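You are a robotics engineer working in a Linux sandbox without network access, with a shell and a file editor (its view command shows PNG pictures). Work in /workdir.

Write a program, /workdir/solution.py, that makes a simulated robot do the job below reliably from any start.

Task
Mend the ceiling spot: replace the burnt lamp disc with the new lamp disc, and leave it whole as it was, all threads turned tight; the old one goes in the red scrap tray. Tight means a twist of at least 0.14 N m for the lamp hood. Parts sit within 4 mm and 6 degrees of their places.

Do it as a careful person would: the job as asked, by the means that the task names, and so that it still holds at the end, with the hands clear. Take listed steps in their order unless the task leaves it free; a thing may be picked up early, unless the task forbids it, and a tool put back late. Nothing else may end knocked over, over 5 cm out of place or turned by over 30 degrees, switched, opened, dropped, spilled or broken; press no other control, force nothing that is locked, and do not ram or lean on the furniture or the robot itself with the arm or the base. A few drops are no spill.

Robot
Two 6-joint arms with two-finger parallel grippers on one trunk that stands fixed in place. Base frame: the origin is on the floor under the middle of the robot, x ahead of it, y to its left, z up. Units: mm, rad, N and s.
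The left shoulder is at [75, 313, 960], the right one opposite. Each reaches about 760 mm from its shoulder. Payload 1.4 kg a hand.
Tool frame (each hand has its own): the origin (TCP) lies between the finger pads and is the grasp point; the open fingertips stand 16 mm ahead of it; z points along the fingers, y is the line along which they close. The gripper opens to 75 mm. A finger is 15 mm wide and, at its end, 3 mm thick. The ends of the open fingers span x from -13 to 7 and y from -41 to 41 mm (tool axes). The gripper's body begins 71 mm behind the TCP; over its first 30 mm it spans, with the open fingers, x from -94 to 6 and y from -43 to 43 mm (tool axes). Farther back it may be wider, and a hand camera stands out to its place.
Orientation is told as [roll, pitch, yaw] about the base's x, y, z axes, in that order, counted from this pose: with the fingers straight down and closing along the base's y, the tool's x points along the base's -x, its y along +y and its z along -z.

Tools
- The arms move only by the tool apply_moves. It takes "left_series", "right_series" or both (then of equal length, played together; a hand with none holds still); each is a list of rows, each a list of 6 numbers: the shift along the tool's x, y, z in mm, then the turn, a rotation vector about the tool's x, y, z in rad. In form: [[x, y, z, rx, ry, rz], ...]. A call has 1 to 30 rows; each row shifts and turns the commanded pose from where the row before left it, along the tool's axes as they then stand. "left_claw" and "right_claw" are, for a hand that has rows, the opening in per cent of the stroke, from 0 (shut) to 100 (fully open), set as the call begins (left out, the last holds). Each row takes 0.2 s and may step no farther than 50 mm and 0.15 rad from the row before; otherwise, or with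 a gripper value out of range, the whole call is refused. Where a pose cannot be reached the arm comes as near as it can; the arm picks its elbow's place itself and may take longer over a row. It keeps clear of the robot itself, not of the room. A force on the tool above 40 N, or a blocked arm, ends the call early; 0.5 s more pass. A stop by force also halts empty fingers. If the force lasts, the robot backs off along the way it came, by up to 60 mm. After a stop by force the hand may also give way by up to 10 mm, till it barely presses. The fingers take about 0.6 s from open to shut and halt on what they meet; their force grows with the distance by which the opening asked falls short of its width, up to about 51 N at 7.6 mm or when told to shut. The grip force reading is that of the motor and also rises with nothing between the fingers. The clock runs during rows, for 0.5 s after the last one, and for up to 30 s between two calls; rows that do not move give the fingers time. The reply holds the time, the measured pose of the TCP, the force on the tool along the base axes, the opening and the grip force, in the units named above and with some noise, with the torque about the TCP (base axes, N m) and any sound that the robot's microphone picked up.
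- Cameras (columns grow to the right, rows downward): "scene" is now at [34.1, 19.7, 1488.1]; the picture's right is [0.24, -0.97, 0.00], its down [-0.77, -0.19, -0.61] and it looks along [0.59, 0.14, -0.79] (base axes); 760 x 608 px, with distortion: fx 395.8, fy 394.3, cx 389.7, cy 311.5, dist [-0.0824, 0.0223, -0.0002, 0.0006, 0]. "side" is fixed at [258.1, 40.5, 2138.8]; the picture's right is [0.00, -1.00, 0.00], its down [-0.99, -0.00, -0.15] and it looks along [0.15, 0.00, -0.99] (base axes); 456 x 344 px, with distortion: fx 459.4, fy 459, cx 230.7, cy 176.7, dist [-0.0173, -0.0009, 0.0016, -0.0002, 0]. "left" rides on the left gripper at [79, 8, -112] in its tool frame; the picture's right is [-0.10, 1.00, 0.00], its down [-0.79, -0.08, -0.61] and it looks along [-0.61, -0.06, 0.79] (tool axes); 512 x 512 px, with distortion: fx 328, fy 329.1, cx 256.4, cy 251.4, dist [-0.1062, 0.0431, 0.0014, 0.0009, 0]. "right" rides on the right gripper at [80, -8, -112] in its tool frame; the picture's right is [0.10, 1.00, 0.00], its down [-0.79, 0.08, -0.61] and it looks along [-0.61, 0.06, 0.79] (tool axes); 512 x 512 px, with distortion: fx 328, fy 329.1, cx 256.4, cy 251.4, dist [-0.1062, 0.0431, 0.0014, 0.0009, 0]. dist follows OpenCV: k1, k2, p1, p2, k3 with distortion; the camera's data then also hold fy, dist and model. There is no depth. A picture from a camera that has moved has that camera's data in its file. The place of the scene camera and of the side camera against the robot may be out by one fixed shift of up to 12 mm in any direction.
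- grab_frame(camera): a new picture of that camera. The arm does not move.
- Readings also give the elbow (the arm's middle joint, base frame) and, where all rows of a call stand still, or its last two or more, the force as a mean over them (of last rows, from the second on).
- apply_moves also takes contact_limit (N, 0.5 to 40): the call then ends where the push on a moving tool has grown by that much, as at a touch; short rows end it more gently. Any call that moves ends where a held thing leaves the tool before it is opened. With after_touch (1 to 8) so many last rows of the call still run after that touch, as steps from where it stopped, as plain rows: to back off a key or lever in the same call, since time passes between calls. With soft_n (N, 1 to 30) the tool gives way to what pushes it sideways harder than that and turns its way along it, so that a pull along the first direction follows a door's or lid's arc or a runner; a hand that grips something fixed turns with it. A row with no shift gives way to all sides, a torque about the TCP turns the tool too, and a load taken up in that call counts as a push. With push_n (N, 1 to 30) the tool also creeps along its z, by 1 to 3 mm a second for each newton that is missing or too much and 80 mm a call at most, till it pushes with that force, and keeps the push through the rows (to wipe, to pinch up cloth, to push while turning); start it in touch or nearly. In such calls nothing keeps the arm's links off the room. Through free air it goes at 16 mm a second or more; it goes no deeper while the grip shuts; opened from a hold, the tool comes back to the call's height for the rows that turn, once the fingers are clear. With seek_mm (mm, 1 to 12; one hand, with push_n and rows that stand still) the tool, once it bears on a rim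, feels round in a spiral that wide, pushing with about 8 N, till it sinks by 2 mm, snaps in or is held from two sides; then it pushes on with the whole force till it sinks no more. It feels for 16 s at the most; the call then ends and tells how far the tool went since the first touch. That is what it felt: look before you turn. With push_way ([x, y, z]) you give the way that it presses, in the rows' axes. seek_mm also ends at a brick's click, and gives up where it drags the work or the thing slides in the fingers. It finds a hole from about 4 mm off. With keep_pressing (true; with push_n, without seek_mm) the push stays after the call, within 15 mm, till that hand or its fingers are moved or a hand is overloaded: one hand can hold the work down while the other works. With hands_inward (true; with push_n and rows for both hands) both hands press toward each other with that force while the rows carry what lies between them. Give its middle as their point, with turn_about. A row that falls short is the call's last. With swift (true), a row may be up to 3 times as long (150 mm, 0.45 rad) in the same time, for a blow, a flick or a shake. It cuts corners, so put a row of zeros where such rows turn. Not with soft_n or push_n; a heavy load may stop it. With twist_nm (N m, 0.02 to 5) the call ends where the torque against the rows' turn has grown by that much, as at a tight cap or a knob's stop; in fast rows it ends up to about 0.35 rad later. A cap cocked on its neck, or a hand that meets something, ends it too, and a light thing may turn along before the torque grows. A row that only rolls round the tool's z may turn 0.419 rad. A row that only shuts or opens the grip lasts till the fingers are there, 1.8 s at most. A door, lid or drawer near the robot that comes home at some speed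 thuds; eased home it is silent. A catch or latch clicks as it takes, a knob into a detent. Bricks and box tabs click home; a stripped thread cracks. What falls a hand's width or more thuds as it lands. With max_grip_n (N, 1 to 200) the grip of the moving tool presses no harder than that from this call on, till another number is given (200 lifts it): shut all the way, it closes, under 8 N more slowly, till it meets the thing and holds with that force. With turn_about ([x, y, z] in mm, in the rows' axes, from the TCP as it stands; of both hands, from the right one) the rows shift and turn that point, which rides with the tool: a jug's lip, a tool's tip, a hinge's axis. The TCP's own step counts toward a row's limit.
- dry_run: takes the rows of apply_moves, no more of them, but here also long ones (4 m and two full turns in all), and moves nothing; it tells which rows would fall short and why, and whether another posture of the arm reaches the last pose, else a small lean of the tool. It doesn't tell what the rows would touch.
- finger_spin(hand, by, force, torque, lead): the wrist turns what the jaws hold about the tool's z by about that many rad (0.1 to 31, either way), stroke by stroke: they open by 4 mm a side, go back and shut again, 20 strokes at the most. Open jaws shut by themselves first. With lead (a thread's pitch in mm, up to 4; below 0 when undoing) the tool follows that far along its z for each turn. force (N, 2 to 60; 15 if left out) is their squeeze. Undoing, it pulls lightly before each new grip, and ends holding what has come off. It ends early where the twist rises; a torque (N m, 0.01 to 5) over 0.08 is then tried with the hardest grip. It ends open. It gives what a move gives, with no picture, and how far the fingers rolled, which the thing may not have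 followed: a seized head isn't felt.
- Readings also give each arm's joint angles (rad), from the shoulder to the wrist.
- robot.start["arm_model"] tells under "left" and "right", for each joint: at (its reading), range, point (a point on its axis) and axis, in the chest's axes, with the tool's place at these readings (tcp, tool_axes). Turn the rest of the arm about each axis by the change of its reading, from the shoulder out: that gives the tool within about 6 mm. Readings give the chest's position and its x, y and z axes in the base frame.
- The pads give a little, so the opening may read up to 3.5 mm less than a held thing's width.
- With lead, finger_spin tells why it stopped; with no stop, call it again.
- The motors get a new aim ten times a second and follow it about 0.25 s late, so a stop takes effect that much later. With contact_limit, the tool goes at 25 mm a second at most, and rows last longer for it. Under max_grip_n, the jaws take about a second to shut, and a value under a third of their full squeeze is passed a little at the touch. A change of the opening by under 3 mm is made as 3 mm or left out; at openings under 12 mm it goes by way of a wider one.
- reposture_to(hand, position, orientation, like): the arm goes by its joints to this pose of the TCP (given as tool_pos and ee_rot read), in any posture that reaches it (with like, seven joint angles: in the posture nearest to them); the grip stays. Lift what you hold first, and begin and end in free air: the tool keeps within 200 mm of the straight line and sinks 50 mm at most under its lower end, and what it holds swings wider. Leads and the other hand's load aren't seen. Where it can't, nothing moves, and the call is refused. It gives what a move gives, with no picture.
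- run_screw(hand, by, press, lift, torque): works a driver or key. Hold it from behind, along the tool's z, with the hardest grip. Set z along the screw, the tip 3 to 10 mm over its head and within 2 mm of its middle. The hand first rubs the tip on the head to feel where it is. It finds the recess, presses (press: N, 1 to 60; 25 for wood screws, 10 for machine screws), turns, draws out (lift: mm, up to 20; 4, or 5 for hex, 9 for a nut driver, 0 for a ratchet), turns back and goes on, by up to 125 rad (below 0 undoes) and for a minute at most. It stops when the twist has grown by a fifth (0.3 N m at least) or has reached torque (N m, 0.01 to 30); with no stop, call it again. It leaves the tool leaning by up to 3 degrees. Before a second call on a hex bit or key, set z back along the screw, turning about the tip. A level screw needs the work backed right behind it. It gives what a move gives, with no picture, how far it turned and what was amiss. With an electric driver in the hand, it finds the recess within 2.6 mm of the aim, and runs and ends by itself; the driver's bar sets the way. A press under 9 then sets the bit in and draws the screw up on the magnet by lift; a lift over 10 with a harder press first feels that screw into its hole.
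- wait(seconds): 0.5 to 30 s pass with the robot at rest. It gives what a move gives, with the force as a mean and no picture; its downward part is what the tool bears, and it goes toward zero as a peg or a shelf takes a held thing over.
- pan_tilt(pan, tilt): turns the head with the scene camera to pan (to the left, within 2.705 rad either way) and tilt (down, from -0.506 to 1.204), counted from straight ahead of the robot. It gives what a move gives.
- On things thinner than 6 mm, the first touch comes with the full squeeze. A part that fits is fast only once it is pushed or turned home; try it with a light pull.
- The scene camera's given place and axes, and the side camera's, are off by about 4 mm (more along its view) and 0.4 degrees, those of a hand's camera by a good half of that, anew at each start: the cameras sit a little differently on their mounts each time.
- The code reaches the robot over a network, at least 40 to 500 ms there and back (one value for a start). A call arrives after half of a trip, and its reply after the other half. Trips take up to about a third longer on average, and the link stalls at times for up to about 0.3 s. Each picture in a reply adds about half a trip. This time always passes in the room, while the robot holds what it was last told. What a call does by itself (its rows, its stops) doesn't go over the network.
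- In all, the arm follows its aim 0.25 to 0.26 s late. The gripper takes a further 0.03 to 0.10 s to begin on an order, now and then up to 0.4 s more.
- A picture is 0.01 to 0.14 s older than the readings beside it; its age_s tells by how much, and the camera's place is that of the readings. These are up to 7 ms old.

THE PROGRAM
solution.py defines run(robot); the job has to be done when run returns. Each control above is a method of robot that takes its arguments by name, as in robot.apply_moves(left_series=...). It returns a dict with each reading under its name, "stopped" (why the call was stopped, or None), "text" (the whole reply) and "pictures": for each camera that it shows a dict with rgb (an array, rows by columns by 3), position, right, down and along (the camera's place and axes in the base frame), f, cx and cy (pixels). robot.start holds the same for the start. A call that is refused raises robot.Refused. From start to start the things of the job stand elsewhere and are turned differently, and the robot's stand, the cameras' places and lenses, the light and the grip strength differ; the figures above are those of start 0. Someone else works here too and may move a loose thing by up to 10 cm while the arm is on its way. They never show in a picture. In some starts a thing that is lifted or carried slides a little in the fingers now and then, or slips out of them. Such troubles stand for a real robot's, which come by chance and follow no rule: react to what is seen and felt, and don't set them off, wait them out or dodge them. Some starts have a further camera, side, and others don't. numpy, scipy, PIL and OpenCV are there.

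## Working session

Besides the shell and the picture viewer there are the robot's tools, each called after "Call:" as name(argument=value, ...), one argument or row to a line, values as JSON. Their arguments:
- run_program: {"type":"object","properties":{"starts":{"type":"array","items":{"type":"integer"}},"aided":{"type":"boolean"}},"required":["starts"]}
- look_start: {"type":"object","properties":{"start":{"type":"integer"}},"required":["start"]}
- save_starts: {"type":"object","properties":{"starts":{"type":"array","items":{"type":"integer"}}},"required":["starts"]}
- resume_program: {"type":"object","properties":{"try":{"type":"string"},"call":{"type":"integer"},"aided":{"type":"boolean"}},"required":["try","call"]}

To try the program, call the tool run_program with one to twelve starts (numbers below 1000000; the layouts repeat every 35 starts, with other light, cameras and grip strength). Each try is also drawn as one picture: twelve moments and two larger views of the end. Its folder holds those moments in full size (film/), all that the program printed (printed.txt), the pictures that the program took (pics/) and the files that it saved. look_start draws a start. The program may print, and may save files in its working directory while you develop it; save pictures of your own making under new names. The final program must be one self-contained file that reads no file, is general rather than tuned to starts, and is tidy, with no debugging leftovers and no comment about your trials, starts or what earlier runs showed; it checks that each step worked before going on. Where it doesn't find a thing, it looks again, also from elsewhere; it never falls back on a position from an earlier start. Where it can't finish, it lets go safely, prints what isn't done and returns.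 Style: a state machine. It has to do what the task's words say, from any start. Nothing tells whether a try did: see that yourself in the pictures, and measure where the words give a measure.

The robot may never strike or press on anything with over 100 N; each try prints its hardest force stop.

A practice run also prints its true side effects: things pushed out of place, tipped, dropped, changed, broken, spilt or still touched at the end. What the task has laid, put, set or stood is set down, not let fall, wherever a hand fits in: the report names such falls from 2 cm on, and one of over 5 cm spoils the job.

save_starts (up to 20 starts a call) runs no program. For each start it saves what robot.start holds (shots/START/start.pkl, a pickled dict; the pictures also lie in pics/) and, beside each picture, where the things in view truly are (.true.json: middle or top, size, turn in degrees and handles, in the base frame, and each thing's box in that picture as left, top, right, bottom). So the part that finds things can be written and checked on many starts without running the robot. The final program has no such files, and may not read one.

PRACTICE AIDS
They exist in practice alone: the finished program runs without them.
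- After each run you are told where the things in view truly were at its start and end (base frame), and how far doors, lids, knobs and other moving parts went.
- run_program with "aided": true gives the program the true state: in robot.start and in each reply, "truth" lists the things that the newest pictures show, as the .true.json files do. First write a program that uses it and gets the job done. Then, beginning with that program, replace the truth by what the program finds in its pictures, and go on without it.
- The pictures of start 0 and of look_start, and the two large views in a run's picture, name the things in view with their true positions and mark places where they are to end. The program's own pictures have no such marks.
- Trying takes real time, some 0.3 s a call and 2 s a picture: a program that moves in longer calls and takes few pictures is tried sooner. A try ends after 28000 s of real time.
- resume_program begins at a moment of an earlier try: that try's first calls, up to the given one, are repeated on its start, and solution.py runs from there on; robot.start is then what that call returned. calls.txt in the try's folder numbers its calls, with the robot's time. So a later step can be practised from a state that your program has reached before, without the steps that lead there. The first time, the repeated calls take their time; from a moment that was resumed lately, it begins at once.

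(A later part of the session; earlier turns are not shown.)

```bash
cd /workdir/dev; cat p6_job.py
```

```text
# ---------------------------------------------------------------- the job

HEAD_POSES = ((0.15, 1.0), (0.7, 0.9), (-0.45, 0.9))
TOUR = ((0, 0.3), (0, 0.05), (-0.9, 0.1), (-0.8, 0.5), (-0.4, 0.7), (0, 0.55), (0.4, 0.7), (0.8, 0.5), (0.9, 0.1))
NUDGES = ((0, 0), (0, 0), (-1.2, 0), (1.2, 0), (0, 0), (0, -1.2), (0, 1.2), (-2.2, 0), (0, 0), (2.2, 0))
POSTURES = ([UP], [heading(yaw) for yaw in np.arange(12) * np.pi / 12])
LIGHT_PRESS, FIRM_PRESS = 10.0, 25.0
TIGHT_TWIST, LEAST_TWIST = 0.22, 0.17
MOST_TROUBLES, MOST_STEPS = 16, 250

Seating = namedtuple("Seating", "evidence rise good under part body")


class Job:
    """The state machine. Each state is a method that returns the next state.

    mounted: the pieces on the base, from below. crooked: the part on top of them, if it does not sit well.
    loose: the parts on the table. leads: places to look at first for what is missing.
    spilled: something has fallen, so that what is missing may rest in any posture.
    """

    def __init__(self, robot):
        self.robot = robot
        self.arms = [Arm(robot, side) for side in SHOULDER]
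        self.burnt, self.new = (Part(name, DISC, 18, 3, 52, 58) for name in ("burnt disc", "new disc"))
        self.optics = [Part("reflector", REFLECTOR, 24, 5, 64, 70), Part("lens", LENS, 17, 8.5, 82, 88),
                       Part("louvre", LOUVRE, 16, 8.5, 93, 99)]
        self.hood = Part("hood", HOOD, 73, 40, HOOD_TIGHT, 109, (97, 76, 57), width=58, weight=0.45)
        self.piles = [pile(self.optics[i:j]) for i, j in itertools.combinations(range(4), 2)]
        self.singles = [self.hood, self.new, self.burnt]
        self.mounted, self.wanted = ([disc, *self.optics, self.hood] for disc in (self.burnt, self.new))
        self.loose, self.leads, self.false_leads, self.inspected = [], [], [], self.mounted
        self.thread, self.tight, self.scrapped, self.crooked, self.unsure = THREAD, False, False, None, False
        self.table, self.scene_shift, self.seen_close, self.spilled = TABLE_GUESS, np.zeros(3), False, False
        self.spot = self.tray = self.overview = self.head_pose = self.planner = None
        self.nudges = itertools.cycle(NUDGES)

    def run(self):
        state, troubles, steps = self.survey, 0, 0
        while state:
            steps += 1
            try:
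                state = state() if steps < MOST_STEPS else self.give_up()
            except (Trouble, self.robot.Refused) as trouble:
                print("Trouble in %s: %s" % (state.__name__, trouble))
                troubles += 4 if state == self.search else 1
                state = self.recover if troubles < MOST_TROUBLES else self.give_up

    # ------------------------------------------------------------ states

    def survey(self):
        """Takes the arms out of the head's view and finds everything anew."""
        self.park()
        expected, self.loose, self.tray, self.overview = self.loose, [], None, None
        sought = expected + [part for part, _ in self.false_leads] + self.singles
        for pose in HEAD_POSES:
            view = self.head_view(pose)
            if not self.overview and self.find_spot(view):
                self.overview, self.head_pose = view, pose
            if self.overview:
                view.wood = self.overview.table_tint(self.spot)
                view.blockers += self.standing()
                self.find_again(view, expected)
                self.find_anew(view, sought, np.array([430, 60, self.table]), 430)
                if self.tray and not any(map(self.lacks, sought)):
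                    break
        self.leads += [part.body.foot for part in expected if part not in self.loose]
        if not self.overview:
            raise Trouble("the spot is not in sight")
        self.map_room()
        return self.decide

    def decide(self):
        """Chooses the next step by what is now known to be where."""
        if not any(arm.calibrated for arm in self.arms):
            return self.learn_arm
        if self.unsure or self.missing() and self.mounted != self.inspected:
            return self.inspect
        if self.anything_missing():
            return self.search
        self.leads = []
        if not all(part.body.stands() for part in self.loose):
            return self.stand_up
        if self.crooked or self.mounted != self.wanted[:len(self.mounted)]:
            return self.unscrew if self.thread > 0 else self.take_off
        if not self.scrapped:
            return self.scrap
        if self.mounted != self.wanted:
            return self.put_on
        return self.finish if self.tight else self.tighten

    def learn_arm(self):
        arm = self.planner.sweep(self.hood, self.site_of(self.hood)).arm
        self.calibrate(arm, self.spot, 12, 4)
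        self.table, arm.shift = arm.cal.x[20], np.zeros(3)
        self.place_spot(arm.cal.x[18:], close=True)
        return self.survey

    def inspect(self):
        """Finds out what is on the base and how it sits."""
        view = self.look_at(self.spot.point(60), (200, 240, 290))
        if not view:
            raise Trouble("no hand can look at the spot")
        base = self.see_base(view, None, 22)
        order = [self.new if self.scrapped else self.burnt, *self.optics, self.hood]
        empty = view.refine(Body(self.stack([]), base.foot), base, (2, 2, 0.006))
        bare = Seating(empty.evidence, 0, True, [], None, None)
        fits = [self.measure(view, order[:order.index(p.pieces[0])], p) for p in (order[0], *self.piles, self.hood)]
        top = max([bare] + [fit for fit in fits if fit.rise > -5], key=lambda fit: fit.evidence)
        self.mounted, self.crooked = top.under + (top.part.pieces if top.part else []), None
        if not top.good:
            self.crooked, top.part.body = top.part, top.body
        if top.part is not self.hood or abs(top.rise) > 1.5:
            self.set_thread(self.thread_at(self.hood.seat + top.rise) if top.part is self.hood else 0)
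            self.tight = False
        self.loose = [part for part in self.loose if not set(part.pieces) & set(self.mounted)]
        self.place_spot(self.spot.foot, close=True)
        self.unsure, self.inspected = False, self.mounted
        return self.survey

    def search(self):
        """Looks with the hands' cameras for what the head has not found."""
        middle, visited = np.array([400, 60, self.table]), []
        last = self.leads[-1] if self.leads else self.spot.foot
        things = [place for place in self.planner.room.small_things() if span(place, middle) < 430]
        around = grid(middle, 150, 300, 150).reshape(-1, 3)
        groups = [sorted(places, key=lambda place: span(place, last)) for places in (things, self.leads, around)]
        for place in itertools.chain(self.leads[-1:], *groups):
            if self.planner.room.near_table(place) and all(span(place, other) > 50 for other in visited):
                visited.append(place)
                self.look_for_missing(at_height(place, self.table))
            if not self.anything_missing():
                self.park()
                return self.decide
        self.spilled, self.false_leads = True, []
        if self.loose and self.missing():
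            self.leads.append(last)
            self.carry(min(self.loose, key=lambda part: span(part.body.foot, last)), None)
        raise Trouble("not found: " + ", ".join([piece.name for piece in self.missing()] or ["the tray"]))

    def stand_up(self):
        self.carry(next(part for part in self.loose if not part.body.stands()), None)
        return self.survey

    def unscrew(self):
        """Breaks the hood loose under a firm press, and turns it, stroke by stroke, past the thread's end."""
        sweep = self.reach_hood()
        self.tight, stiff = False, True
        while self.thread > -0.7:
            yaw = self.grip_hood(sweep, sweep.low)
            if stiff:
                self.turn_hood(sweep, min(0.55, sweep.high - yaw), self.firm_press(sweep.arm))
                stiff = False
            self.turn_hood(sweep, sweep.high - facing(sweep.arm.pose()[1]), LIGHT_PRESS)
            self.release_hood(sweep)
        self.set_thread(0)
        self.withdraw(sweep)
        return self.survey

    def take_off(self):
        tops = [part for part in self.piles + self.singles if part.pieces == self.mounted[-len(part.pieces):]]
        part = self.crooked or max(tops, key=lambda top: len(top.pieces))
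        self.carry(part, self.tray_site() if part is self.burnt else None)
        return self.survey

    def scrap(self):
        self.carry(self.burnt, self.tray_site())
        return self.survey

    def put_on(self):
        part = next(part for part in self.loose if part.pieces[0] is self.wanted[len(self.mounted)])
        self.carry(part, self.base_site(part))
        return self.survey

    def tighten(self):
        """Runs the hood down under a light press, and pulls it tight in short turns under a firm one."""
        sweep = self.reach_hood()
        arm, idle, firm, pulled = sweep.arm, [], [], False
        while not pulled and self.thread < THREAD + 2.5 * np.pi:
            room = self.grip_hood(sweep, sweep.high) - sweep.low
            free_run = min(THREAD - 1.3 - self.thread, room)
            if free_run > 0.2 and not firm:
                idle.append(self.turn_hood(sweep, -free_run, LIGHT_PRESS))
                room -= free_run
                if idle[-1] > self.running_twist(idle[:-1]) + 0.13:
                    firm.append(idle.pop())
            press = self.firm_press(arm) if room > 0.1 else 0
            middle, balance = arm.local(self.spot.point(self.hood.seat + self.hood.grip)), np.zeros(6)
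            while room > 0.1 and not pulled and span(arm.place(middle), self.spot.foot) < 8:
                firm.append(self.turn_hood(sweep, -0.11, press, balance))
                balance += 0.6 * np.r_[level(arm.force), 1000 * level(arm.torque)]
                room -= 0.11
                pulled = self.feels_tight(np.array(firm) - self.running_twist(idle))
            self.release_hood(sweep)
        self.withdraw(sweep)
        self.set_thread(THREAD)
        view = arm.look()
        self.see_base(view, self.mounted, 22)
        seating = self.measure(view, self.mounted[:-1], self.hood)
        self.tight = pulled and seating.good and seating.rise < 2
        if not self.tight:
            raise Trouble("the hood has not screwed down tight")
        return self.survey

    def finish(self):
        print("Done: the new disc is in, the hood is tight and the burnt disc lies in the tray.")
        return None

    def recover(self):
        """Takes the hands up from whatever they were at, and notes a part that has been lost."""
        for arm in self.arms:
            if arm.pose()[0][2] > self.table + 230 and not arm.hold:
                continue
            self.unsure = True
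            arm.mishaps.append(arm.pose())
            arm.follow([arm.pose()] * 3, touching=True)
            if arm.hold:
                self.leads += list(np.linspace(arm.hold.origin, arm.held().foot, 4))
                if abs(arm.gap - arm.hold.part.width) > 5:
                    arm.hold, self.spilled = None, True
                elif arm.hold.part.pieces[0] in self.mounted:
                    self.touch_down(arm, at_height(arm.held().foot, self.table + arm.hold.part.seat))
                    arm.hold = None
            if not arm.hold:
                arm.claw(OPEN)
            self.lift_clear(arm)
        return self.put_aside

    def put_aside(self):
        """Sets down, by touch, whatever is still in the fingers."""
        for arm in self.arms:
            if arm.hold:
                part, place = arm.hold.part, self.bare_place(arm)
                if not place:
                    self.park()
                    place = self.bare_place(arm)
                if not place:
                    raise Trouble("there is no free place for the %s" % part.name)
                self.travel(arm, arm.bringing(place[0].foot + 40 * UP, place[1]))
                self.stand(arm)
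                if part in self.piles:
                    self.loose.remove(part)
                    self.leads.append(part.body.foot)
        return self.survey

    def give_up(self):
        """Lets go safely and tells what is left to do."""
        for step in (self.recover, self.put_aside, self.stand_holds, self.park):
            try:
                if self.planner:
                    step()
            except (Trouble, self.robot.Refused) as trouble:
                print("Trouble while letting go: %s" % trouble)
        open_steps = [] if self.scrapped else ["the burnt disc is not in the tray"]
        open_steps += ["the %s is not in place" % piece.name for piece in self.wanted if piece not in self.mounted]
        open_steps += ["the %s sits crooked" % self.crooked.name] if self.crooked else []
        open_steps += [] if self.tight else ["the hood is not tightened"]
        print("Not done: " + "; ".join(open_steps or ["the last look at the table"]))
        return None

    # ------------------------------------------------------------ what is where

    def missing(self):
        parts = self.loose + [arm.hold.part for arm in self.arms if arm.hold] + [self.burnt] * self.scrapped
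        known = self.mounted + [piece for part in parts for piece in part.pieces]
        return [piece for piece in self.singles + self.optics if piece not in known]

    def lacks(self, part):
        return set(part.pieces) <= set(self.missing())

    def anything_missing(self):
        return bool(self.missing()) or not (self.tray or self.scrapped)

    def standing(self):
        return [self.spot] + [part.body for part in self.loose]

    def bodies(self):
        return self.standing() + ([self.tray.body] if self.tray else [])

    def stack(self, pieces):
        """The shape of the base with these pieces on it; None stands for pieces that are not known."""
        if pieces is None:
            return FLANGE + Shape(solids=[(29, 38, 118)])
        if self.hood in pieces:
            return FLANGE + HOOD.raised(self.hood.seat)
        return FLANGE + NECK + (piled(pieces, 0) if pieces else PIN)

    def under(self, part):
        return self.mounted[:self.mounted.index(part.pieces[0])]

    def set_thread(self, angle):
        self.thread = angle
        self.hood.seat = float(np.interp(angle, (0, THREAD), (HOOD_LOOSE, HOOD_TIGHT)))

    @staticmethod
    def thread_at(height):
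        return float(np.interp(height, (HOOD_TIGHT, HOOD_LOOSE), (THREAD, 0)))

    def place_spot(self, foot, close=False):
        self.spot = Body(self.stack(self.mounted), at_height(foot, self.table))
        self.seen_close = close
        if self.planner:
            self.planner.bodies = self.bodies()

    def place_part(self, part, body):
        part.body = Body(part.shape, body.foot, body.axis).at_rest(self.table)
        self.loose = [other for other in self.loose if other is not part] + [part]
< truncated lines 308-494 >
...fset, upward = top.point(part.height / 2) - base.point(part.seat + part.height / 2), np.cross(sight, aside)
        rise, tilt = (offset @ upward) / upward[2], np.linalg.norm(np.cross(top.axis, base.axis))
        good = min(top.quality, base.quality) > GOOD_FIT and max(abs(rise), abs(offset @ aside)) < 3 and tilt < 0.08
        return Seating(top.evidence + base.evidence, rise, good, under, part, top)

    def see_part(self, arm, part, reach):
        """Where a standing or mounted part is, by the hand's camera."""
        view = arm.look()
        if part is self.crooked:
            self.see_base(view, None, reach)
            body = view.find_widely(part.body, reach, (5, 5, 0.08), 0.15)
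            if body.quality < GOOD_FIT:
                raise Trouble("the %s is not seen on the base" % part.name)
            part.body = body
        elif part in self.loose:
            view.blockers += [other for other in self.standing() if other is not part.body]
            body = view.find(part.body, reach, part.body.spread(reach))
            if body.confirms(part.body) and shown_share(view, body) > 0.3:
                self.place_part(part, body)
            elif shown_share(view, part.body) > 0.35:
                self.lose(part, view)
            else:
                body = part.body
        else:
            base = self.see_base(view, self.mounted, reach)
            body = Body(part.shape, base.point(part.seat), base.axis)
        return body

    def see_hold(self, arm):
        """Checks how the part sits in the fingers; gives the picture, with the part as a blocker."""
        view, part = arm.look(), arm.hold.part
        before = arm.held()
        body = view.find_widely(before, 10, (5, 5, 0.06), 0.22, part.slide)
        if abs(arm.gap - part.width) > 3.5 or not body.confirms(before):
            raise Trouble("the %s is not in the fingers as it should be" % part.name)
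        still = view.refine(before, before, (0.2, 0.3, 0.003), (2, 1.5, 1.5))
        if still.quality > body.quality - 0.06:
            body = still
        arm.hold.settle(body, *arm.pose())
        view.blockers.append(body)
        return view

    # ------------------------------------------------------------ moving and carrying

    def travel(self, arm, pose):
        arm.move(*self.planner.path(arm, *pose))

    def park(self, but=None):
        for arm in self.arms:
            R = attitude(PARK_YAW[arm.side], arm.hold.lean() if arm.hold else 0.1)
            places = [arm.rest(out) + up * UP for out in (210, 270, 330) for up in (45, 0)]
            p = next((p for p in places if arm.margin(p, R) > 0), places[0])
            if arm is not but and np.linalg.norm(arm.pose()[0] - p) > 25:
                waypoints = self.planner.path(arm, p, R) if self.planner else [(p, R)]
                arm.move(*waypoints, step=28 if arm.hold else 42, turn=0.13)

    def lift_clear(self, arm):
        """Rises straight up, as far as the arm reaches, till hand and load are over the spot's top."""
        p, R = arm.pose()
        lowest = min(p[2] - 18, arm.held().foot[2] if arm.hold else np.inf)
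        heights = [h for h in np.arange(10, self.table + 135 - lowest, 10) if arm.margin(p + h * UP, R) > -0.03]
        if heights:
            arm.rise(heights[-1], step=8)

    def approach(self, arm, part, yaw, lean):
        """Brings the open fingers down round a part; along its axis if it sits crooked."""
        body = part.body if part in self.loose or part is self.crooked else Body(part.shape, self.spot.point(part.seat))
        self.enlist(arm, body if part in self.loose and body.stands() else self.spot)
        if arm.gap < OPEN - 3:
            arm.claw(OPEN)
        tip, bias = pad_tip(lean), np.zeros(3)

        def pose_over(body, height):
            way = body.axis if part is self.crooked else UP
            R = rot(turn_onto(UP, way)) @ attitude(yaw, lean)
            return part.grasp(body) + height * way - R @ tip, R

        depth = body.highest() - part.grasp(body)[2]
        self.travel(arm, pose_over(body, depth + HOVER + 2))
        body = self.see_part(arm, part, 22)
        arm.move(pose_over(body, depth + 7), pose_over(body, 9), step=9)
        for attempt in range(9):
            goal = part.grasp(self.see_part(arm, part, 8)) + 0.6 * UP
            miss = arm.place(tip) - goal
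            leeway = 1 + 0.12 * attempt
            if -1.7 < miss[2] < 1.7 * leeway or part is self.hood and abs(miss[2]) < 5:
                if np.hypot(*miss[:2]) < 2.5 * leeway:
                    return
            if attempt > 1:
                bias = np.clip(bias - 0.6 * miss, -4, 4)
            if miss[2] < 1.7:
                arm.rise(10)
            arm.glide(tip, goal + bias)
        raise Trouble("the fingers do not settle round the %s" % part.name)

    def carry(self, part, goal):
        """Takes a part a step toward its goal, or to a free place; if it is hemmed in, a neighbour goes first."""
        part, plan = self.plan_carry(part, goal)
        upright, R = part not in self.loose or part.body.stands(), attitude(plan.yaw_to, plan.lean_to)
        self.park(but=plan.arm)
        self.pick(plan.arm, part, plan.yaw_from, plan.lean_from)
        if not upright:
            self.tip_over(plan.arm, plan.goal, R)
        elif plan.goal.kind == "base":
            self.mount(plan.arm, R)
        elif plan.goal.kind == "tray":
            self.lay_in_tray(plan.arm, plan.goal, R)
        else:
            self.set_down(plan.arm, plan.goal, R)

    def plan_carry(self, part, goal):
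        foot = self.site_of(part).foot
        for mover in [part] + [other for other in self.loose if other is not part and span(other.body.foot, foot) < 150]:
            if mover in self.loose and not mover.body.stands():
                plan = self.planner.righting(mover)
            else:
                plan = self.planner.carry(mover, self.site_of(mover), goal if mover is part else None)
            if plan.arm:
                return mover, plan
        raise Trouble("no arm can carry the %s" % part.name)

    def pick(self, arm, part, yaw, lean):
        """Grips a part and lifts it; one that comes off the base must leave the base standing."""
        self.approach(arm, part, yaw, lean)
        arm.claw(0)
        if abs(arm.gap - part.width + 0.7) > 2.2:
            raise Trouble("the fingers have not closed on the %s" % part.name)
        arm.hold = Hold(part, self.see_part(arm, part, 5), *arm.pose())
        p, R = arm.pose()
        if part in self.loose:
            self.loose.remove(part)
            self.planner.bodies = self.bodies()
            arm.move((p + part.hover() * UP, R), step=9)
            return
        if part is self.crooked:
            self.unsure = True
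            righted = arm.bringing(at_height(self.spot.foot, arm.held().foot[2] + 4), R)
            arm.move(righted, step=2, turn=0.03, touching=True)
            p, R = arm.pose()
        arm.move((p + 10 * UP, R), step=4)
        base = self.see_hold(arm).find(Body(self.stack(self.under(part)), self.spot.point(4)), 8, (5, 8, 0.03))
        if base.foot[2] > self.table + 4:
            self.set_thread(np.pi if part is self.hood else 0)
            raise Trouble("the base comes up with the %s" % part.name)
        arm.move((p + (part.entry + part.hover() - part.seat) * UP, R), step=9)
        self.mounted, self.crooked = self.under(part), None
        self.set_thread(0)
        self.place_spot(self.spot.foot, self.seen_close)

    @staticmethod
    def touch_down(arm, foot):
        """Lowers the held part till it stands at foot, or on something higher."""
        for height in (*np.arange(arm.held().foot[2] - foot[2] - 9, 3, -9), -2.5, -6, -10):
            arm.glide(arm.hold.foot, foot + height * UP, touching=True, upright=height > 0)
            reached = arm.held().foot[2] - foot[2]
            if reached > height + (1.2 if height < 0 and reached < 5 else 8):
                break

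    @staticmethod
    def let_go(arm, opening, rise):
        arm.hold = None
        arm.claw(opening)
        arm.rise(rise)

    def stand(self, arm):
        """Stands the held part on the table under it."""
        part, body = arm.hold.part, arm.held()
        self.touch_down(arm, body.foot + (self.table - body.lowest()) * UP)
        self.place_part(part, arm.held())
        self.let_go(arm, OPEN, part.headroom())

    def stand_holds(self):
        for arm in self.arms:
            if arm.hold:
                self.stand(arm)

    def set_down(self, arm, site, R):
        self.travel(arm, arm.bringing(site.foot + arm.hold.part.hover() * UP, R))
        self.see_hold(arm)
        arm.move(arm.bringing(site.foot + 9 * UP, R), step=8)
        self.stand(arm)

    def tip_over(self, arm, site, R):
        """Turns a fallen part with the hand and leaves it on the table, to be found anew."""
        part, held = arm.hold.part, arm.hold.body(np.zeros(3), R)
        arm.rise(35)
        self.travel(arm, (at_height(site.foot - held.middle(), self.table + 28 - held.lowest()), R))
        self.stand(arm)
        self.loose.remove(part)
        self.leads.append(part.body.middle())

    def lay_in_tray(self, arm, site, R):
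        """Lays the held disc on the tray's floor, and looks whether it lies there."""
        self.travel(arm, arm.bringing(site.foot + site.rise * UP, R))
        tray = Tray(self.see_hold(arm), self.tray.body.foot, 30)
        if tray.body.quality < 0.3 or span(tray.body.foot, site.foot) > 18:
            raise Trouble("the tray is not where it was")
        foot = (site.foot + tray.body.point(TRAY_FLOOR)) / 2
        arm.move(arm.bringing(foot + 9 * UP, R), step=9)
        self.touch_down(arm, foot)
        self.leads.append(foot)
        self.let_go(arm, self.burnt.width + 9, site.rise)
        self.scrapped = tray.holds_disc(arm.look())

    def mount(self, arm, R):
        """Puts the held part on the base; where it lands high, lifts it and tries a little aside."""
        part = arm.hold.part
        self.travel(arm, arm.bringing(self.spot.point(part.entry + part.hover()), R))
        self.see_base(self.see_hold(arm), self.mounted, 22)
        for nudge in itertools.islice(self.nudges, 4):
            if self.slip_on(arm, R, nudge):
                break
            arm.rise(self.table + part.entry + 14 - arm.held().foot[2], step=7)
        else:
            raise Trouble("the %s does not go on" % part.name)
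        self.mounted, self.nudges = self.mounted + part.pieces, itertools.cycle(NUDGES)
        self.place_spot(self.spot.foot, close=True)
        self.let_go(arm, OPEN, part.headroom())
        if not self.measure(arm.look(), self.under(part), part).good:
            raise Trouble("the %s does not seem to sit well" % part.name)

    def slip_on(self, arm, R, nudge):
        """Lowers the held part by sight, on a slant, so that no joint turns back. Tells whether it got home."""
        part, bearing = arm.hold.part, arm.bearing(self.spot.foot)
        across = heading(bearing + np.pi / 2)
        aside = nudge[0] * heading(bearing) + nudge[1] * across
        arm.move(arm.bringing(self.spot.point(part.entry + HOVER) + 7 * across, R), step=7)
        base = self.see_base(self.see_hold(arm), self.mounted, 8)
        for height, slant in ((13, 3.5), (6, 0.5), (2.5, 0)):
            goal = base.point(part.entry + height) + aside + slant * across
            if slant or span(arm.held().foot, goal) > 1.1:
                arm.glide(arm.hold.foot, goal, touching=not slant, upright=True)
                base = self.see_base(self.see_hold(arm), self.mounted, 6)
        for height in (*part.stops, part.seat - 1.5):
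            for deeper in (0, 2):
                arm.glide(arm.hold.foot, base.point(height - deeper) + aside, touching=True, upright=height > part.seat)
                base = self.see_base(self.see_hold(arm), self.mounted, 6)
                if arm.held().foot[2] - base.foot[2] < height + (7 if height > part.seat else 4.3):
                    break
            else:
                return False
            aside = np.zeros(3)
        return True

    # ------------------------------------------------------------ the hood's thread

    def reach_hood(self):
        sweep = self.planner.sweep(self.hood, self.site_of(self.hood))
        self.approach(sweep.arm, self.hood, sweep.yaw, sweep.lean)
        return sweep

    def swing_to(self, sweep, yaw):
        """Takes the open hand round the hood's axis till it faces yaw."""
        start, point = facing(sweep.arm.pose()[1]), self.spot.point(self.hood.seat + self.hood.grip)
        yaws = np.linspace(start, yaw, int(abs(yaw - start) / 0.12) + 2)
        sweep.arm.follow(eased([grip_pose(point, a, sweep.lean) for a in yaws]))

    def grip_hood(self, sweep, yaw):
        """Shuts the fingers on the hood with the hand facing yaw; gives the yaw reached."""
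        arm, tip = sweep.arm, pad_tip(sweep.lean)
        self.swing_to(sweep, yaw)
        for _ in range(2):
            goal = self.see_part(arm, self.hood, 14).point(self.hood.grip)
            if span(arm.place(tip), goal) < 3:
                break
            arm.glide(tip, goal)
        arm.claw(0)
        if abs(arm.gap - self.hood.width) > 3.5:
            raise Trouble("the fingers have not closed on the hood")
        return facing(arm.pose()[1])

    @staticmethod
    def firm_press(arm):
        """Presses the held hood down so that the table holds the base; gives the force that the arm allows."""
        arm.follow([arm.pose()] * 2, press=14)
        return min(FIRM_PRESS, 14 + 32 - np.linalg.norm(arm.force))

    def turn_hood(self, sweep, angle, press, balance=np.zeros(6)):
        """Turns the held hood anticlockwise by angle while pressing down; gives the twist at the end."""
        arm, (p, R) = sweep.arm, sweep.arm.pose()
        turns = [rot(UP * a) for a in np.r_[0, np.linspace(0, angle, int(abs(angle) / 0.12) + 2)]]
        try:
            arm.follow(eased([(self.spot.foot + turn @ (p - self.spot.foot), turn @ R) for turn in turns]), press,
                       lean_on=balance)
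        finally:
            self.set_thread(self.thread - (facing(arm.pose()[1]) - facing(R)) * (0.96 if angle > 0 else 1))
        return float(arm.torque[2])

    @staticmethod
    def running_twist(readings):
        return float(np.median([0.05] + readings))

    def feels_tight(self, twists):
        """The twist has risen well over what is asked, or has stayed over it while the base turns along."""
        risen = len(twists) > 1 and twists[-1] > TIGHT_TWIST and twists[-2] > 0.1
        return bool(risen or len(twists) > 5 and np.median(twists[-6:]) > LEAST_TWIST)

    @staticmethod
    def release_hood(sweep):
        sweep.arm.follow([sweep.arm.pose()] * 2, touching=True)
        sweep.arm.claw(OPEN)

    def withdraw(self, sweep):
        self.swing_to(sweep, sweep.yaw)
        sweep.arm.rise(self.hood.headroom())


def run(robot):
    Job(robot).run()
```

```bash
cd /workdir/dev; sed -n 306,498p p6_job.py
```

```text
        part.body = Body(part.shape, body.foot, body.axis).at_rest(self.table)
        self.loose = [other for other in self.loose if other is not part] + [part]
        if self.planner:
            self.planner.bodies = self.bodies()

    def lose(self, part, view):
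        """Notes that a part is not at its place, and looks for it round about."""
        foot = at_height(part.body.foot, self.table)
        self.false_leads.append((part, foot))
        self.leads.append(foot)
        self.loose.remove(part)
        self.find_near(view, foot)
        raise Trouble("the %s is not where it was" % part.name)

    def head_view(self, pose):
        self.robot.pan_tilt(pan=pose[0], tilt=pose[1])
        view = View(self.robot.grab_frame(camera="scene")["pictures"]["scene"])
        view.eye += self.scene_shift
        view.blockers.append(PLATE)
        return view

    def find_spot(self, view):
        """Finds the spot with the scene camera, and shifts that camera to agree with the hand's."""
        shapes = [self.stack(self.mounted)] + [self.stack(None)] * self.unsure
        for shape in shapes if self.spot else ():
            body = view.find(Body(shape, self.spot.foot), 22, (15, 3, 0.01))
            if body.quality > 0.55:
                shift = self.seen_close * (self.spot.foot - body.foot)
                view.eye += shift
                self.scene_shift += shift
                self.place_spot(body.foot + shift)
                return True
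        for shape in shapes:
            body = view.search(shape, np.array([430, 60, self.table]), 430, lambda v, b: is_white(v, b, 38, 7.6))
            if body and body.quality > 0.5:
                self.place_spot(body.foot)
                return True
        return False

    def find_again(self, view, parts):
        """Finds parts where they were; one whose place does not show is taken to be still there."""
        for part in filter(self.lacks, parts):
            body = part.body.at_rest(self.table)
            if shown_share(view, body) > 0.7:
                body = view.find(body, 10, body.spread(8))
                if body.quality < GOOD_FIT or not self.looks_like(part, view, body):
                    continue
            self.place_part(part, body)
            view.blockers.append(part.body)

    def find_anew(self, view, parts, centre, reach):
        """Finds the tray and missing parts within reach of centre; of rival fits the best supported one counts."""
        if not self.tray:
            tray = Tray(view, centre, reach - 70)
            self.tray = tray if tray.body.quality > 0.6 else None
        if self.tray and self.lacks(self.burnt):
            self.scrapped = self.tray.holds_disc(view)
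        fits = [(view.search(part.shape, centre, reach, lambda v, b: self.looks_like(part, v, b)), part)
                for part in dict.fromkeys(parts) if self.lacks(part) and not self.spilled]
        for body, part in sorted((fit for fit in fits if fit[0]), key=lambda fit: -fit[0].evidence):
            if body.quality > GOOD_FIT and self.lacks(part) and self.looks_like(part, view, body):
                self.place_part(part, body)
                view.blockers.append(part.body)

    def find_near(self, view, centre):
        """Finds what is missing in a picture of a hand's camera."""
        view.blockers += self.standing()
        self.find_anew(view, self.piles + self.singles, centre, 170)
        self.map_room()

    def find_fallen(self, views, centre):
        """Finds the missing part, in any posture, that the pictures support best. Tells whether there was one."""
        finds = []
        for part, axes, view in itertools.product(filter(self.lacks, self.piles + self.singles), POSTURES, views):
            body = view.search(part.shape, centre, 100, lambda v, b: self.looks_like(part, v, b), axes)
            if body and body.quality > FAINT_FIT:
                finds += [(*self.support(views, part, guess), part) for guess in (body, body.flipped())]
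        _, body, part = max((find for find in finds if find[1]), key=lambda find: find[0], default=(0, None, None))
        if part:
            either_way_up = part is self.burnt and not body.lies()
            self.place_part(part, Body(part.shape, body.foot) if either_way_up else body)
            for view in views:
                view.blockers.append(part.body)
        return bool(part)

    def support(self, views, part, guess):
        """A score for how well the pictures agree with a guess, and its best fit if they do so well enough."""
        fits = [view.find(guess, 7, guess.spread(5)) for view in views]
        quality = np.mean([fit.quality for fit in fits])
        if quality < FALLEN_FIT or max(fit.evidence for fit in fits) < 20:
            return 0, None
        marked = part.shape + HOOD_GROOVES if part is self.hood else part.shape
        edginess = np.mean([view.edginess(Body(marked, fit.foot, fit.axis)) for view, fit in zip(views, fits)])
        return quality + 0.3 * edginess + 0.12 * len(part.pieces), max(fits, key=lambda fit: fit.quality)

    def looks_like(self, part, view, body):
        crowded = any(span(body.middle(), other.middle()) < body.girth() + other.girth() - 6 for other in self.bodies())
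        refuted = sum(lost is part and span(body.foot, foot) < 15 for lost, foot in self.false_leads) > 1
        if crowded or refuted or shown_share(view, body) < 0.55 or not on_table(view, body):
            return False
        if part in self.optics[1:]:
            return paleness(view, body) > -0.85 if part.name == "lens" else paleness(view, body) < 0.2
        return part is not self.new or not body.stands() or is_white(view, body, 19, 12)

    def map_room(self):
        self.planner = Planner(Room(self.overview, self.table, self.bodies()), self.arms, self.bodies())

    def bare_place(self, arm):
        """A place for the held part that a new picture shows to be bare, or None."""
        view = self.head_view(self.head_pose)
        view.wood = self.overview.wood
        self.planner.room.bare = Room(view, self.table, self.bodies()).bare
        return self.planner.resting_place(arm)

    def base_site(self, part):
        rise = max(part.headroom(), part.entry + part.hover() - part.seat)
        return Site("base", self.spot.point(part.seat), rise, self.spot)

    def tray_site(self):
        return Site("tray", self.tray.body.point(TRAY_FLOOR), 45, self.tray.body, self.tray.yaw)

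    def site_of(self, part):
        return Site("table", part.body.foot, part.headroom(), part.body) if part in self.loose else self.base_site(part)

    # ------------------------------------------------------------ looking closely

    def calibrate(self, arm, target, across, height):
        """Learns where the hand truly is by looking at a standing body from several sides.

        The arm is shifted so that it agrees with what is known of where that body stands.
        """
        arm.cal, arm.shift, tints = Calibration(arm.side, target.foot, across, height), np.zeros(3), []
        for turn, lean in TOUR:
            pose = self.planner.vantage(arm, target.point(target.shape.top() / 2), turn, lean)
            if pose:
                self.travel(arm, pose)
                view = arm.look()
                view.blockers += self.planner.others(target)
                body = view.find_widely(target, 20 if arm.cal.agreeing > 1 else 55, (20, 20, 0.08), 0.15)
                if body.quality > SURE_FIT:
                    arm.cal.observe(arm.joints(), view.eye, body, arm.shift)
                    arm.shift = target.foot - arm.cal.x[18:]
                    tints.append(view.table_tint(body))
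        if arm.cal.agreeing < 3:
            raise Trouble("the %s hand's camera has lost sight of its target" % arm.side)
        arm.calibrated, arm.wood = True, np.nanmedian(tints, 0)

    def enlist(self, arm, target):
        if not arm.calibrated:
            self.calibrate(arm, target, 8, 3)

    def look_at(self, point, distances, turns=(0, 0.7, -0.7)):
        """A picture of a point by whichever hand gets there, or None."""
        for arm in sorted(self.arms, key=lambda a: span(point, SHOULDER[a.side]) - 200 * a.calibrated):
            for lean, turn in itertools.product((0.2, 0.45, -0.1, 0.7), turns):
                if self.planner.vantage(arm, point, turn, lean, distances):
                    self.park(but=arm)
                    self.enlist(arm, self.spot)
                    pose = self.planner.vantage(arm, point, turn, lean, distances)
                    if pose:
                        self.travel(arm, pose)
                        return arm.look()
        return None

    def look_for_missing(self, place):
        """Looks at a place on the table; from two sides if things may have fallen."""
        sides = ((-0.6, -1.0, -0.2), (0.6, 1.0, 0.2)) if self.spilled else ((0, 0.7, -0.7),)
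        views = list(filter(None, (self.look_at(place, (260, 300, 350), turns) for turns in sides)))
        for view in views:
            self.find_near(view, place)
        while self.spilled and self.find_fallen(views, place):
            self.map_room()

    def see_base(self, view, pieces, reach):
        body = view.find(Body(self.stack(pieces), self.spot.foot), reach, (reach, 3, 0.006))
        if body.quality < GOOD_FIT:
            raise Trouble("the spot is not where it was")
        self.place_spot(body.foot, close=True)
        return body

    def measure(self, view, under, part):
        """How a part sits on top of others on the base."""
        top = view.find_widely(Body(part.shape, self.spot.point(part.seat + 1)), 10, (5, 5, 0.08), 0.32)
        view.blockers.append(top)
        base = view.find(Body(self.stack(under), self.spot.foot), 6, (6, 3, 0.006))
        view.blockers.pop()
        sight = top.point(part.height / 2) - view.eye
        aside = unit(np.cross(UP, sight))
        offset, upward = top.point(part.height / 2) - base.point(part.seat + part.height / 2), np.cross(sight, aside)
        rise, tilt = (offset @ upward) / upward[2], np.linalg.norm(np.cross(top.axis, base.axis))
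        good = min(top.quality, base.quality) > GOOD_FIT and max(abs(rise), abs(offset @ aside)) < 3 and tilt < 0.08
        return Seating(top.evidence + base.evidence, rise, good, under, part, top)
```

```bash
cd /workdir/dev; cat p3_arm.py
```

```text
# ---------------------------------------------------------------- arm control

DEAD_BAND = np.array([5.0, 22.0, 14.0, 14.0, 11.0, 11.0]) / 1000
DRIFT = np.r_[[0.06] * 3, [0.00025] * 3, 0.005 * DEAD_BAND]
LEAST_STEP = np.array([1.0, 1.0, 1.0, 2.0, 2.0, 4.0]) / 1000
PLAY = np.array([3.2, 1.8, 0.7, 0.7, 2.0, 1.7]) / 1000
STIFFNESS = np.array([80.0, 80.0, 80.0, 10.0, 10.0, 10.0]) * 1000
OUT_OF_REACH = "out of reach"


class Trouble(Exception):
    """A step did not work out; the state machine decides what comes next."""


def eased(poses):
    """The poses after the first, with the last step split so that the arm slows down before it stops."""
    (p, R), (end_p, end_R) = poses[-2:]
    turn = rotvec(end_R @ R.T)
    shares = (0.55, 0.85) if np.linalg.norm(end_p - p) > 6 or np.linalg.norm(turn) > 0.03 else ()
    return poses[1:-1] + [(p + k * (end_p - p), rot(k * turn) @ R) for k in shares] + poses[-1:]


class Calibration:
    """Estimates what lies between the motors' readings and the true hand and camera.

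    State: joint offsets, joint flex under the hand's weight, the camera's shift and turn on
    its mount, and the foot of the upright thing that serves as the target.
    """

    def __init__(self, side, foot=np.zeros(3), across=0.0, height=0.0):
        self.side, self.sightings, self.agreeing = side, [], 0
        self.x = self.first_guess = np.r_[np.zeros(9), 0.008, 0.005, np.zeros(7), foot]
        self.sigma = np.r_[[0.012] * 3, [0.045] * 3, 0, 0.001, 0.002, 0.008, 0.008, 0,
                           [2.0] * 3, [0.003] * 3, across, across, height]

    def weight_torque(self, q):
        points, axes, R = chain(self.side, q)
        return (np.cross(points[5] + 50 * R[:, 2] - points[:-1], -0.012 * UP) * axes).sum(1)

    def joint_error(self, q):
        return self.x[:6] + self.x[6:12] * self.weight_torque(q)

    def sensitivity(self, q, eye, point):
        """How a thing that the camera sees at point shifts and turns with the state."""
        points, axes, R = chain(self.side, q)
        joints = np.vstack([np.cross(axes, point - points[:-1]).T, axes.T])
        mount = np.block([[R, np.cross(R.T, point - eye).T], [np.zeros((3, 3)), R]])
        return np.hstack([joints, joints * self.weight_torque(q), mount, -np.eye(6, 3)])

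    def observe(self, q, eye, body, shift):
        """Adds a sighting, and filters them all anew, the best fits first, without those that disagree."""
        H = self.sensitivity(q, eye - shift, body.foot - shift)[:5]
        miss = np.r_[self.x[18:] + shift - body.foot, turn_onto(body.axis, UP)[:2]]
        noise = body.cov[:5, :5] + np.diag(np.square([0.5, 0.5, 0.5, 0.0015, 0.0015]))
        self.sightings.append((body.quality, H, miss + H @ self.x, noise))
        self.x, P, self.agreeing = self.first_guess, np.diag(self.sigma**2), 0
        for _, H, measured, noise in sorted(self.sightings, key=lambda sighting: -sighting[0]):
            residual, S = measured - H @ self.x, H @ P @ H.T + noise
            if residual @ np.linalg.solve(S, residual) < 40:
                gain = np.linalg.solve(S, H @ P).T
                self.x, P, self.agreeing = self.x + gain @ residual, P - gain @ S @ gain.T, self.agreeing + 1


class Hold:
    """A part in the fingers: where it was taken, and its foot and axis in the tool's frame."""

    def __init__(self, part, body, p, R):
        self.part, self.origin = part, body.foot
        self.settle(body, p, R)

    def settle(self, body, p, R):
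        self.foot, self.axis = R.T @ (body.foot - p), R.T @ body.axis

    def body(self, p, R):
        return Body(self.part.shape, p + R @ self.foot, R @ self.axis)

    def lean(self):
        return float(np.arctan2(-self.axis[0], -self.axis[2]))

    def balls(self):
        across = Body(self.part.shape, self.foot, self.axis).axes()[:2] * (self.part.width / 2 - 6)
        rims = [self.foot + h * self.axis + heading(a)[:2] @ across
                for a in np.arange(6) * np.pi / 3 for h in (6 - self.part.slide, self.part.height - 6)]
        return np.c_[rims, np.full(len(rims), 7.0)]


class Arm:
    """One arm, driven joint by joint so that friction and play can be allowed for.

    Poses given to it and taken from it are true ones, by its calibration.
    mishaps: poses where a step went wrong.
    """

    def __init__(self, robot, side):
        self.robot, self.side = robot, side
        self.cal, self.calibrated, self.hold, self.wood = Calibration(side), False, None, None
        self.band, self.shift, self.mishaps, self.plate = DEAD_BAND.copy(), np.zeros(3), [], PLATE
        self.way, self.slack, self.load, self.trim = np.zeros((4, 6))
        self.doubt = np.diag(np.r_[[1.5] * 3, [0.004] * 3, 0.25 * DEAD_BAND] ** 2)
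        self.read(robot.start)
        self.aim = self.motors.copy()

    def read(self, reply):
        roll, pitch, yaw = reply[self.side + "_ee_rot"]
        self.read_R = rot(UP * yaw) @ rot(EY * pitch) @ rot(EX * roll) @ DOWN
        self.read_p = np.array(reply[self.side + "_tool_pos"], float)
        self.motors = inverse(self.side, self.read_p, self.read_R)
        self.gap = reply[self.side + "_finger_gap"]
        self.force = np.array(reply.get(self.side + "_mean force", reply[self.side + "_ft_force"]))
        self.torque = np.array(reply[self.side + "_ft_torque"])

    def joints(self):
        return self.motors + self.slack + self.cal.joint_error(self.motors)

    def pose(self):
        p, R = forward(self.side, self.joints())
        return p + self.shift, R

    def margin(self, p, R):
        """How far (rad) a pose stays inside the joints' usable range."""
        q = inverse(self.side, p - self.shift, R)
        return float(min((q - JOINT_LOW).min(), (JOINT_HIGH - q).min()))

    def stretch(self, p, R):
        """How far (rad) the elbow is straighter than is good for small moves."""
        return max(0.0, 1.25 - inverse(self.side, p - self.shift, R)[2])

    def dislike(self, p, R):
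        return sum(np.exp(-(np.linalg.norm(p - at) / 70) ** 2 - np.sum(rotvec(R @ turned.T) ** 2) / 0.25**2)
                   for at, turned in self.mishaps)

    def hidden_share(self, p, R, points, bodies):
        """How much of some points the robot's plate and the bodies may hide from the hand's camera."""
        eye = p + R @ CAMERA
        return np.any([self.plate.hides(points, eye, 9.0)] + [body.hides(points, eye) for body in bodies], 0).mean()

    def clearance(self, balls, p, R):
        """The least distance of balls in the tool's frame from the robot's plate and shoulders."""
        X = p + balls[:, :3] @ R.T - self.plate.p
        X[:, 1] = np.abs(X[:, 1])
        plate = np.linalg.norm((X - PLATE_CORNER).clip(0), axis=1) - 4
        shoulder = np.linalg.norm((X - SHOULDER["left"]).clip((-np.inf, -np.inf, 0)), axis=1) - 60
        return float((np.minimum(plate, shoulder) - balls[:, 3]).min())

    def forearm(self, p, R):
        """Balls (tool frame) round the wrist and forearm for a pose."""
        elbow, wrist = chain(self.side, inverse(self.side, p - self.shift, R))[0][2:4] + self.shift
        return np.c_[(np.linspace(wrist, elbow + 40 * UP, 4)[:3] - p) @ R, np.full(3, 45.0)]

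    def bearing(self, point):
        d = point - SHOULDER[self.side]
        return float(np.arctan2(d[1], d[0]))

    def rest(self, out):
        """A point this far from the shoulder in the direction in which the arm is parked."""
        return SHOULDER[self.side] + out * heading(PARK_YAW[self.side])

    def place(self, point):
        p, R = self.pose()
        return p + R @ point

    def local(self, point):
        p, R = self.pose()
        return R.T @ (point - p)

    def held(self):
        return self.hold.body(*self.pose())

    def bringing(self, foot, R):
        """The pose, turned about as R, that brings the held part to foot, as upright as the arm's reach allows."""
        tilt = turn_onto(R @ self.hold.axis, UP)
        poses = [(foot - turned @ self.hold.foot, turned) for turned in (rot(k * tilt) @ R for k in (1, 0.7, 0.4, 0))]
        return next((pose for pose in poses if self.margin(*pose) > -0.03), poses[0])

    def balls(self):
        """Balls round the hand and its load; wider ones while it is not known where the hand truly is."""
        hand = hand_balls(self.gap) + [0, 0, 0, 0 if self.cal.agreeing > 2 else 14]
        return np.vstack([hand] + ([self.hold.balls()] if self.hold else []))

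    def look(self):
        view = View(self.robot.grab_frame(camera=self.side)["pictures"][self.side])
        p, R = self.pose()
        view.eye = p + R @ (self.read_R.T @ (view.eye - self.read_p) + self.cal.x[12:15])
        view.axes = view.axes @ (R @ rot(self.cal.x[15:18]) @ self.read_R.T).T
        view.blockers, view.wood, view.deepest_shade = [hand_blocks(p, R, self.gap)], self.wood, -2.2
        self.plate = self.calibrated and plate_in(view) or self.plate
        view.blockers.append(self.plate)
        return view

    def send(self, aims, **options):
        """Plays joint aims as rows. Gives the reason if the robot did not carry them out."""
        rows, (p, R) = [], forward(self.side, self.aim)
        for start, end in zip([self.aim] + aims, aims):
            goal_p, goal_R = forward(self.side, end)
            n = int(max(np.linalg.norm(goal_p - p) / 46, np.linalg.norm(rotvec(R.T @ goal_R)) / 0.14)) + 1
            for k in range(1, n + 1):
                next_p, next_R = forward(self.side, start + (end - start) * k / n)
                rows.append(np.r_[R.T @ (next_p - p), rotvec(R.T @ next_R)].tolist())
                p, R = next_p, next_R
        self.aim = aims[-1]
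        for part in np.array_split(rows, -(-len(rows) // 30)):
            reply = self.robot.apply_moves(**{self.side + "_series": part.tolist()}, **options)
            self.read(reply)
            if reply["stopped"] or OUT_OF_REACH in reply["text"]:
                self.aim, self.way, self.load = self.motors.copy(), np.zeros(6), np.zeros(6)
                self.doubt += np.diag(100 * DRIFT**2)
                return reply["stopped"] or OUT_OF_REACH
        return None

    def follow(self, poses, press=0.0, touching=False, lean_on=np.zeros(6)):
        """Leads the hand through poses; each joint is aimed ahead by its friction and play.

        press: a downward force (N). lean_on: a further force and torque (N, N mm).
        """
        before, lag = self.motors, self.aim - self.motors - self.load
        motors, slack, way, run, aims = before, self.slack, self.way, np.zeros(6), []
        wrench = lean_on + np.eye(6)[2] * ((self.hold.part.weight if self.hold else 0) - press)
        for p, R in poses:
            q = inverse(self.side, p - self.shift, R)
            if (q < JOINT_LOW - 0.09).any() or (q > JOINT_HIGH + 0.06).any():
                raise Trouble("a pose is out of the %s arm's reach" % self.side)
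            step = q - self.cal.joint_error(q) - motors - slack
            moving = np.abs(step) > LEAST_STEP
            run = np.where(moving & (np.sign(step) != way), 0, run) + moving * np.abs(step)
            way = np.where(moving, np.sign(step), way)
            motors = np.where(moving, motors + slack + step + PLAY * way, motors)
            slack = np.where(moving, -PLAY * way, slack)
            self.trim = np.where(way == self.way, self.trim, 0)
            lag = np.where(moving, way * self.band + self.trim, lag)
            load = wrench @ jacobian(self.side, q) / STIFFNESS
            aims.append(motors + lag + load)
        self.way, self.load = way, load
        stopped = self.send(aims + aims[-1:])
        self.slack = np.where(run > 0.02, slack, np.clip(self.slack + before - self.motors, -PLAY, PLAY))
        if stopped == OUT_OF_REACH:
            self.mishaps += 2 * [self.pose(), poses[-1]]
            passed = np.abs(np.array(aims) - self.motors).max(1).argmin()
            self.send(aims[:passed][::-1] + [before] * 2)
        if stopped:
            raise Trouble("the %s arm was stopped: %s" % (self.side, stopped))
        self.doubt += np.diag(DRIFT**2 * (1 + 2 * press + 20 * min(np.abs(self.motors - before).max(), 1.0)))
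        if not press and not touching:
            self.learn_friction(run > 0.5 * self.band + 0.002, aims[-1] - aims[max(-len(aims), -2)])

    def learn_friction(self, ran, speed):
        """Kalman step, by the joints that ran, for where the commanded pose truly lies and how far they trail it."""
        to_joints = np.linalg.inv(jacobian(self.side, self.motors))
        scatter = 1.5**2 * to_joints[:, :3] @ to_joints[:, :3].T + np.diag((0.35 * DEAD_BAND) ** 2 + (0.1 * speed) ** 2)
        H = np.c_[to_joints, np.diag(self.way)][ran]
        gain = self.doubt @ H.T @ np.linalg.inv(H @ self.doubt @ H.T + scatter[np.ix_(ran, ran)])
        change = gain @ self.excess_lag()[ran]
        self.aim = self.aim - to_joints @ change[:6]
        self.band = np.clip(self.band + change[6:], 0.4 * DEAD_BAND, 2 * DEAD_BAND)
        self.doubt = self.doubt - gain @ H @ self.doubt
        self.trim = self.trim + 0.45 * ran * (self.excess_lag() - self.trim)

    def excess_lag(self):
        return self.aim - self.motors - self.load - self.way * self.band

    def route(self, waypoints, step, turn):
        poses, (p, R) = [], self.pose()
        for goal_p, goal_R in waypoints:
            w = rotvec(goal_R @ R.T)
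            n = int(max(np.linalg.norm(goal_p - p) / step, np.linalg.norm(w) / turn)) + 1
            poses += [(p + (goal_p - p) * k / n, rot(w * k / n) @ R) for k in range(1, n + 1)]
            p, R = goal_p, goal_R
        return poses

    def move(self, *waypoints, step=28.0, turn=0.1, touching=False):
        self.follow(eased([self.pose()] + self.route(waypoints, step, turn)), touching=touching)

    def rise(self, height, step=12.0):
        p, R = self.pose()
        self.move((p + height * UP, R), step=step)

    def glide(self, point, goal, touching=False, upright=False):
        """Lowers a point of the tool's frame to a goal, sideways first. The hand turns with the arm's swing,
        so that the joints which would only make tiny steps stay still; upright also rights what it holds."""
        p, R = self.pose()
        now = p + R @ point
        tilt = turn_onto(R @ self.hold.axis, UP) if upright else np.zeros(3)
        righted = rot(0.7 * tilt) @ R
        if 0.014 < np.linalg.norm(tilt) < 0.12 and self.margin(goal - righted @ point, righted) > -0.03:
            R = righted
        R = rot(UP * (self.bearing(goal) - self.bearing(now))) @ R
        early = at_height(goal, now[2] + (goal[2] - now[2]) * 0.4)
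        step = max(3.0, (now[2] - goal[2]) / 4)
        self.follow(self.route([(early - R @ point, R), (goal - R @ point, R)], step, 0.1), touching=touching)

    def claw(self, opening):
        before = self.motors
        stopped = self.send([self.aim], **{self.side + "_claw": min(100.0, 100 * opening / OPEN)})
        self.slack = np.clip(self.slack + before - self.motors, -PLAY, PLAY)
        if stopped:
            raise Trouble("the %s arm was stopped: %s" % (self.side, stopped))
```

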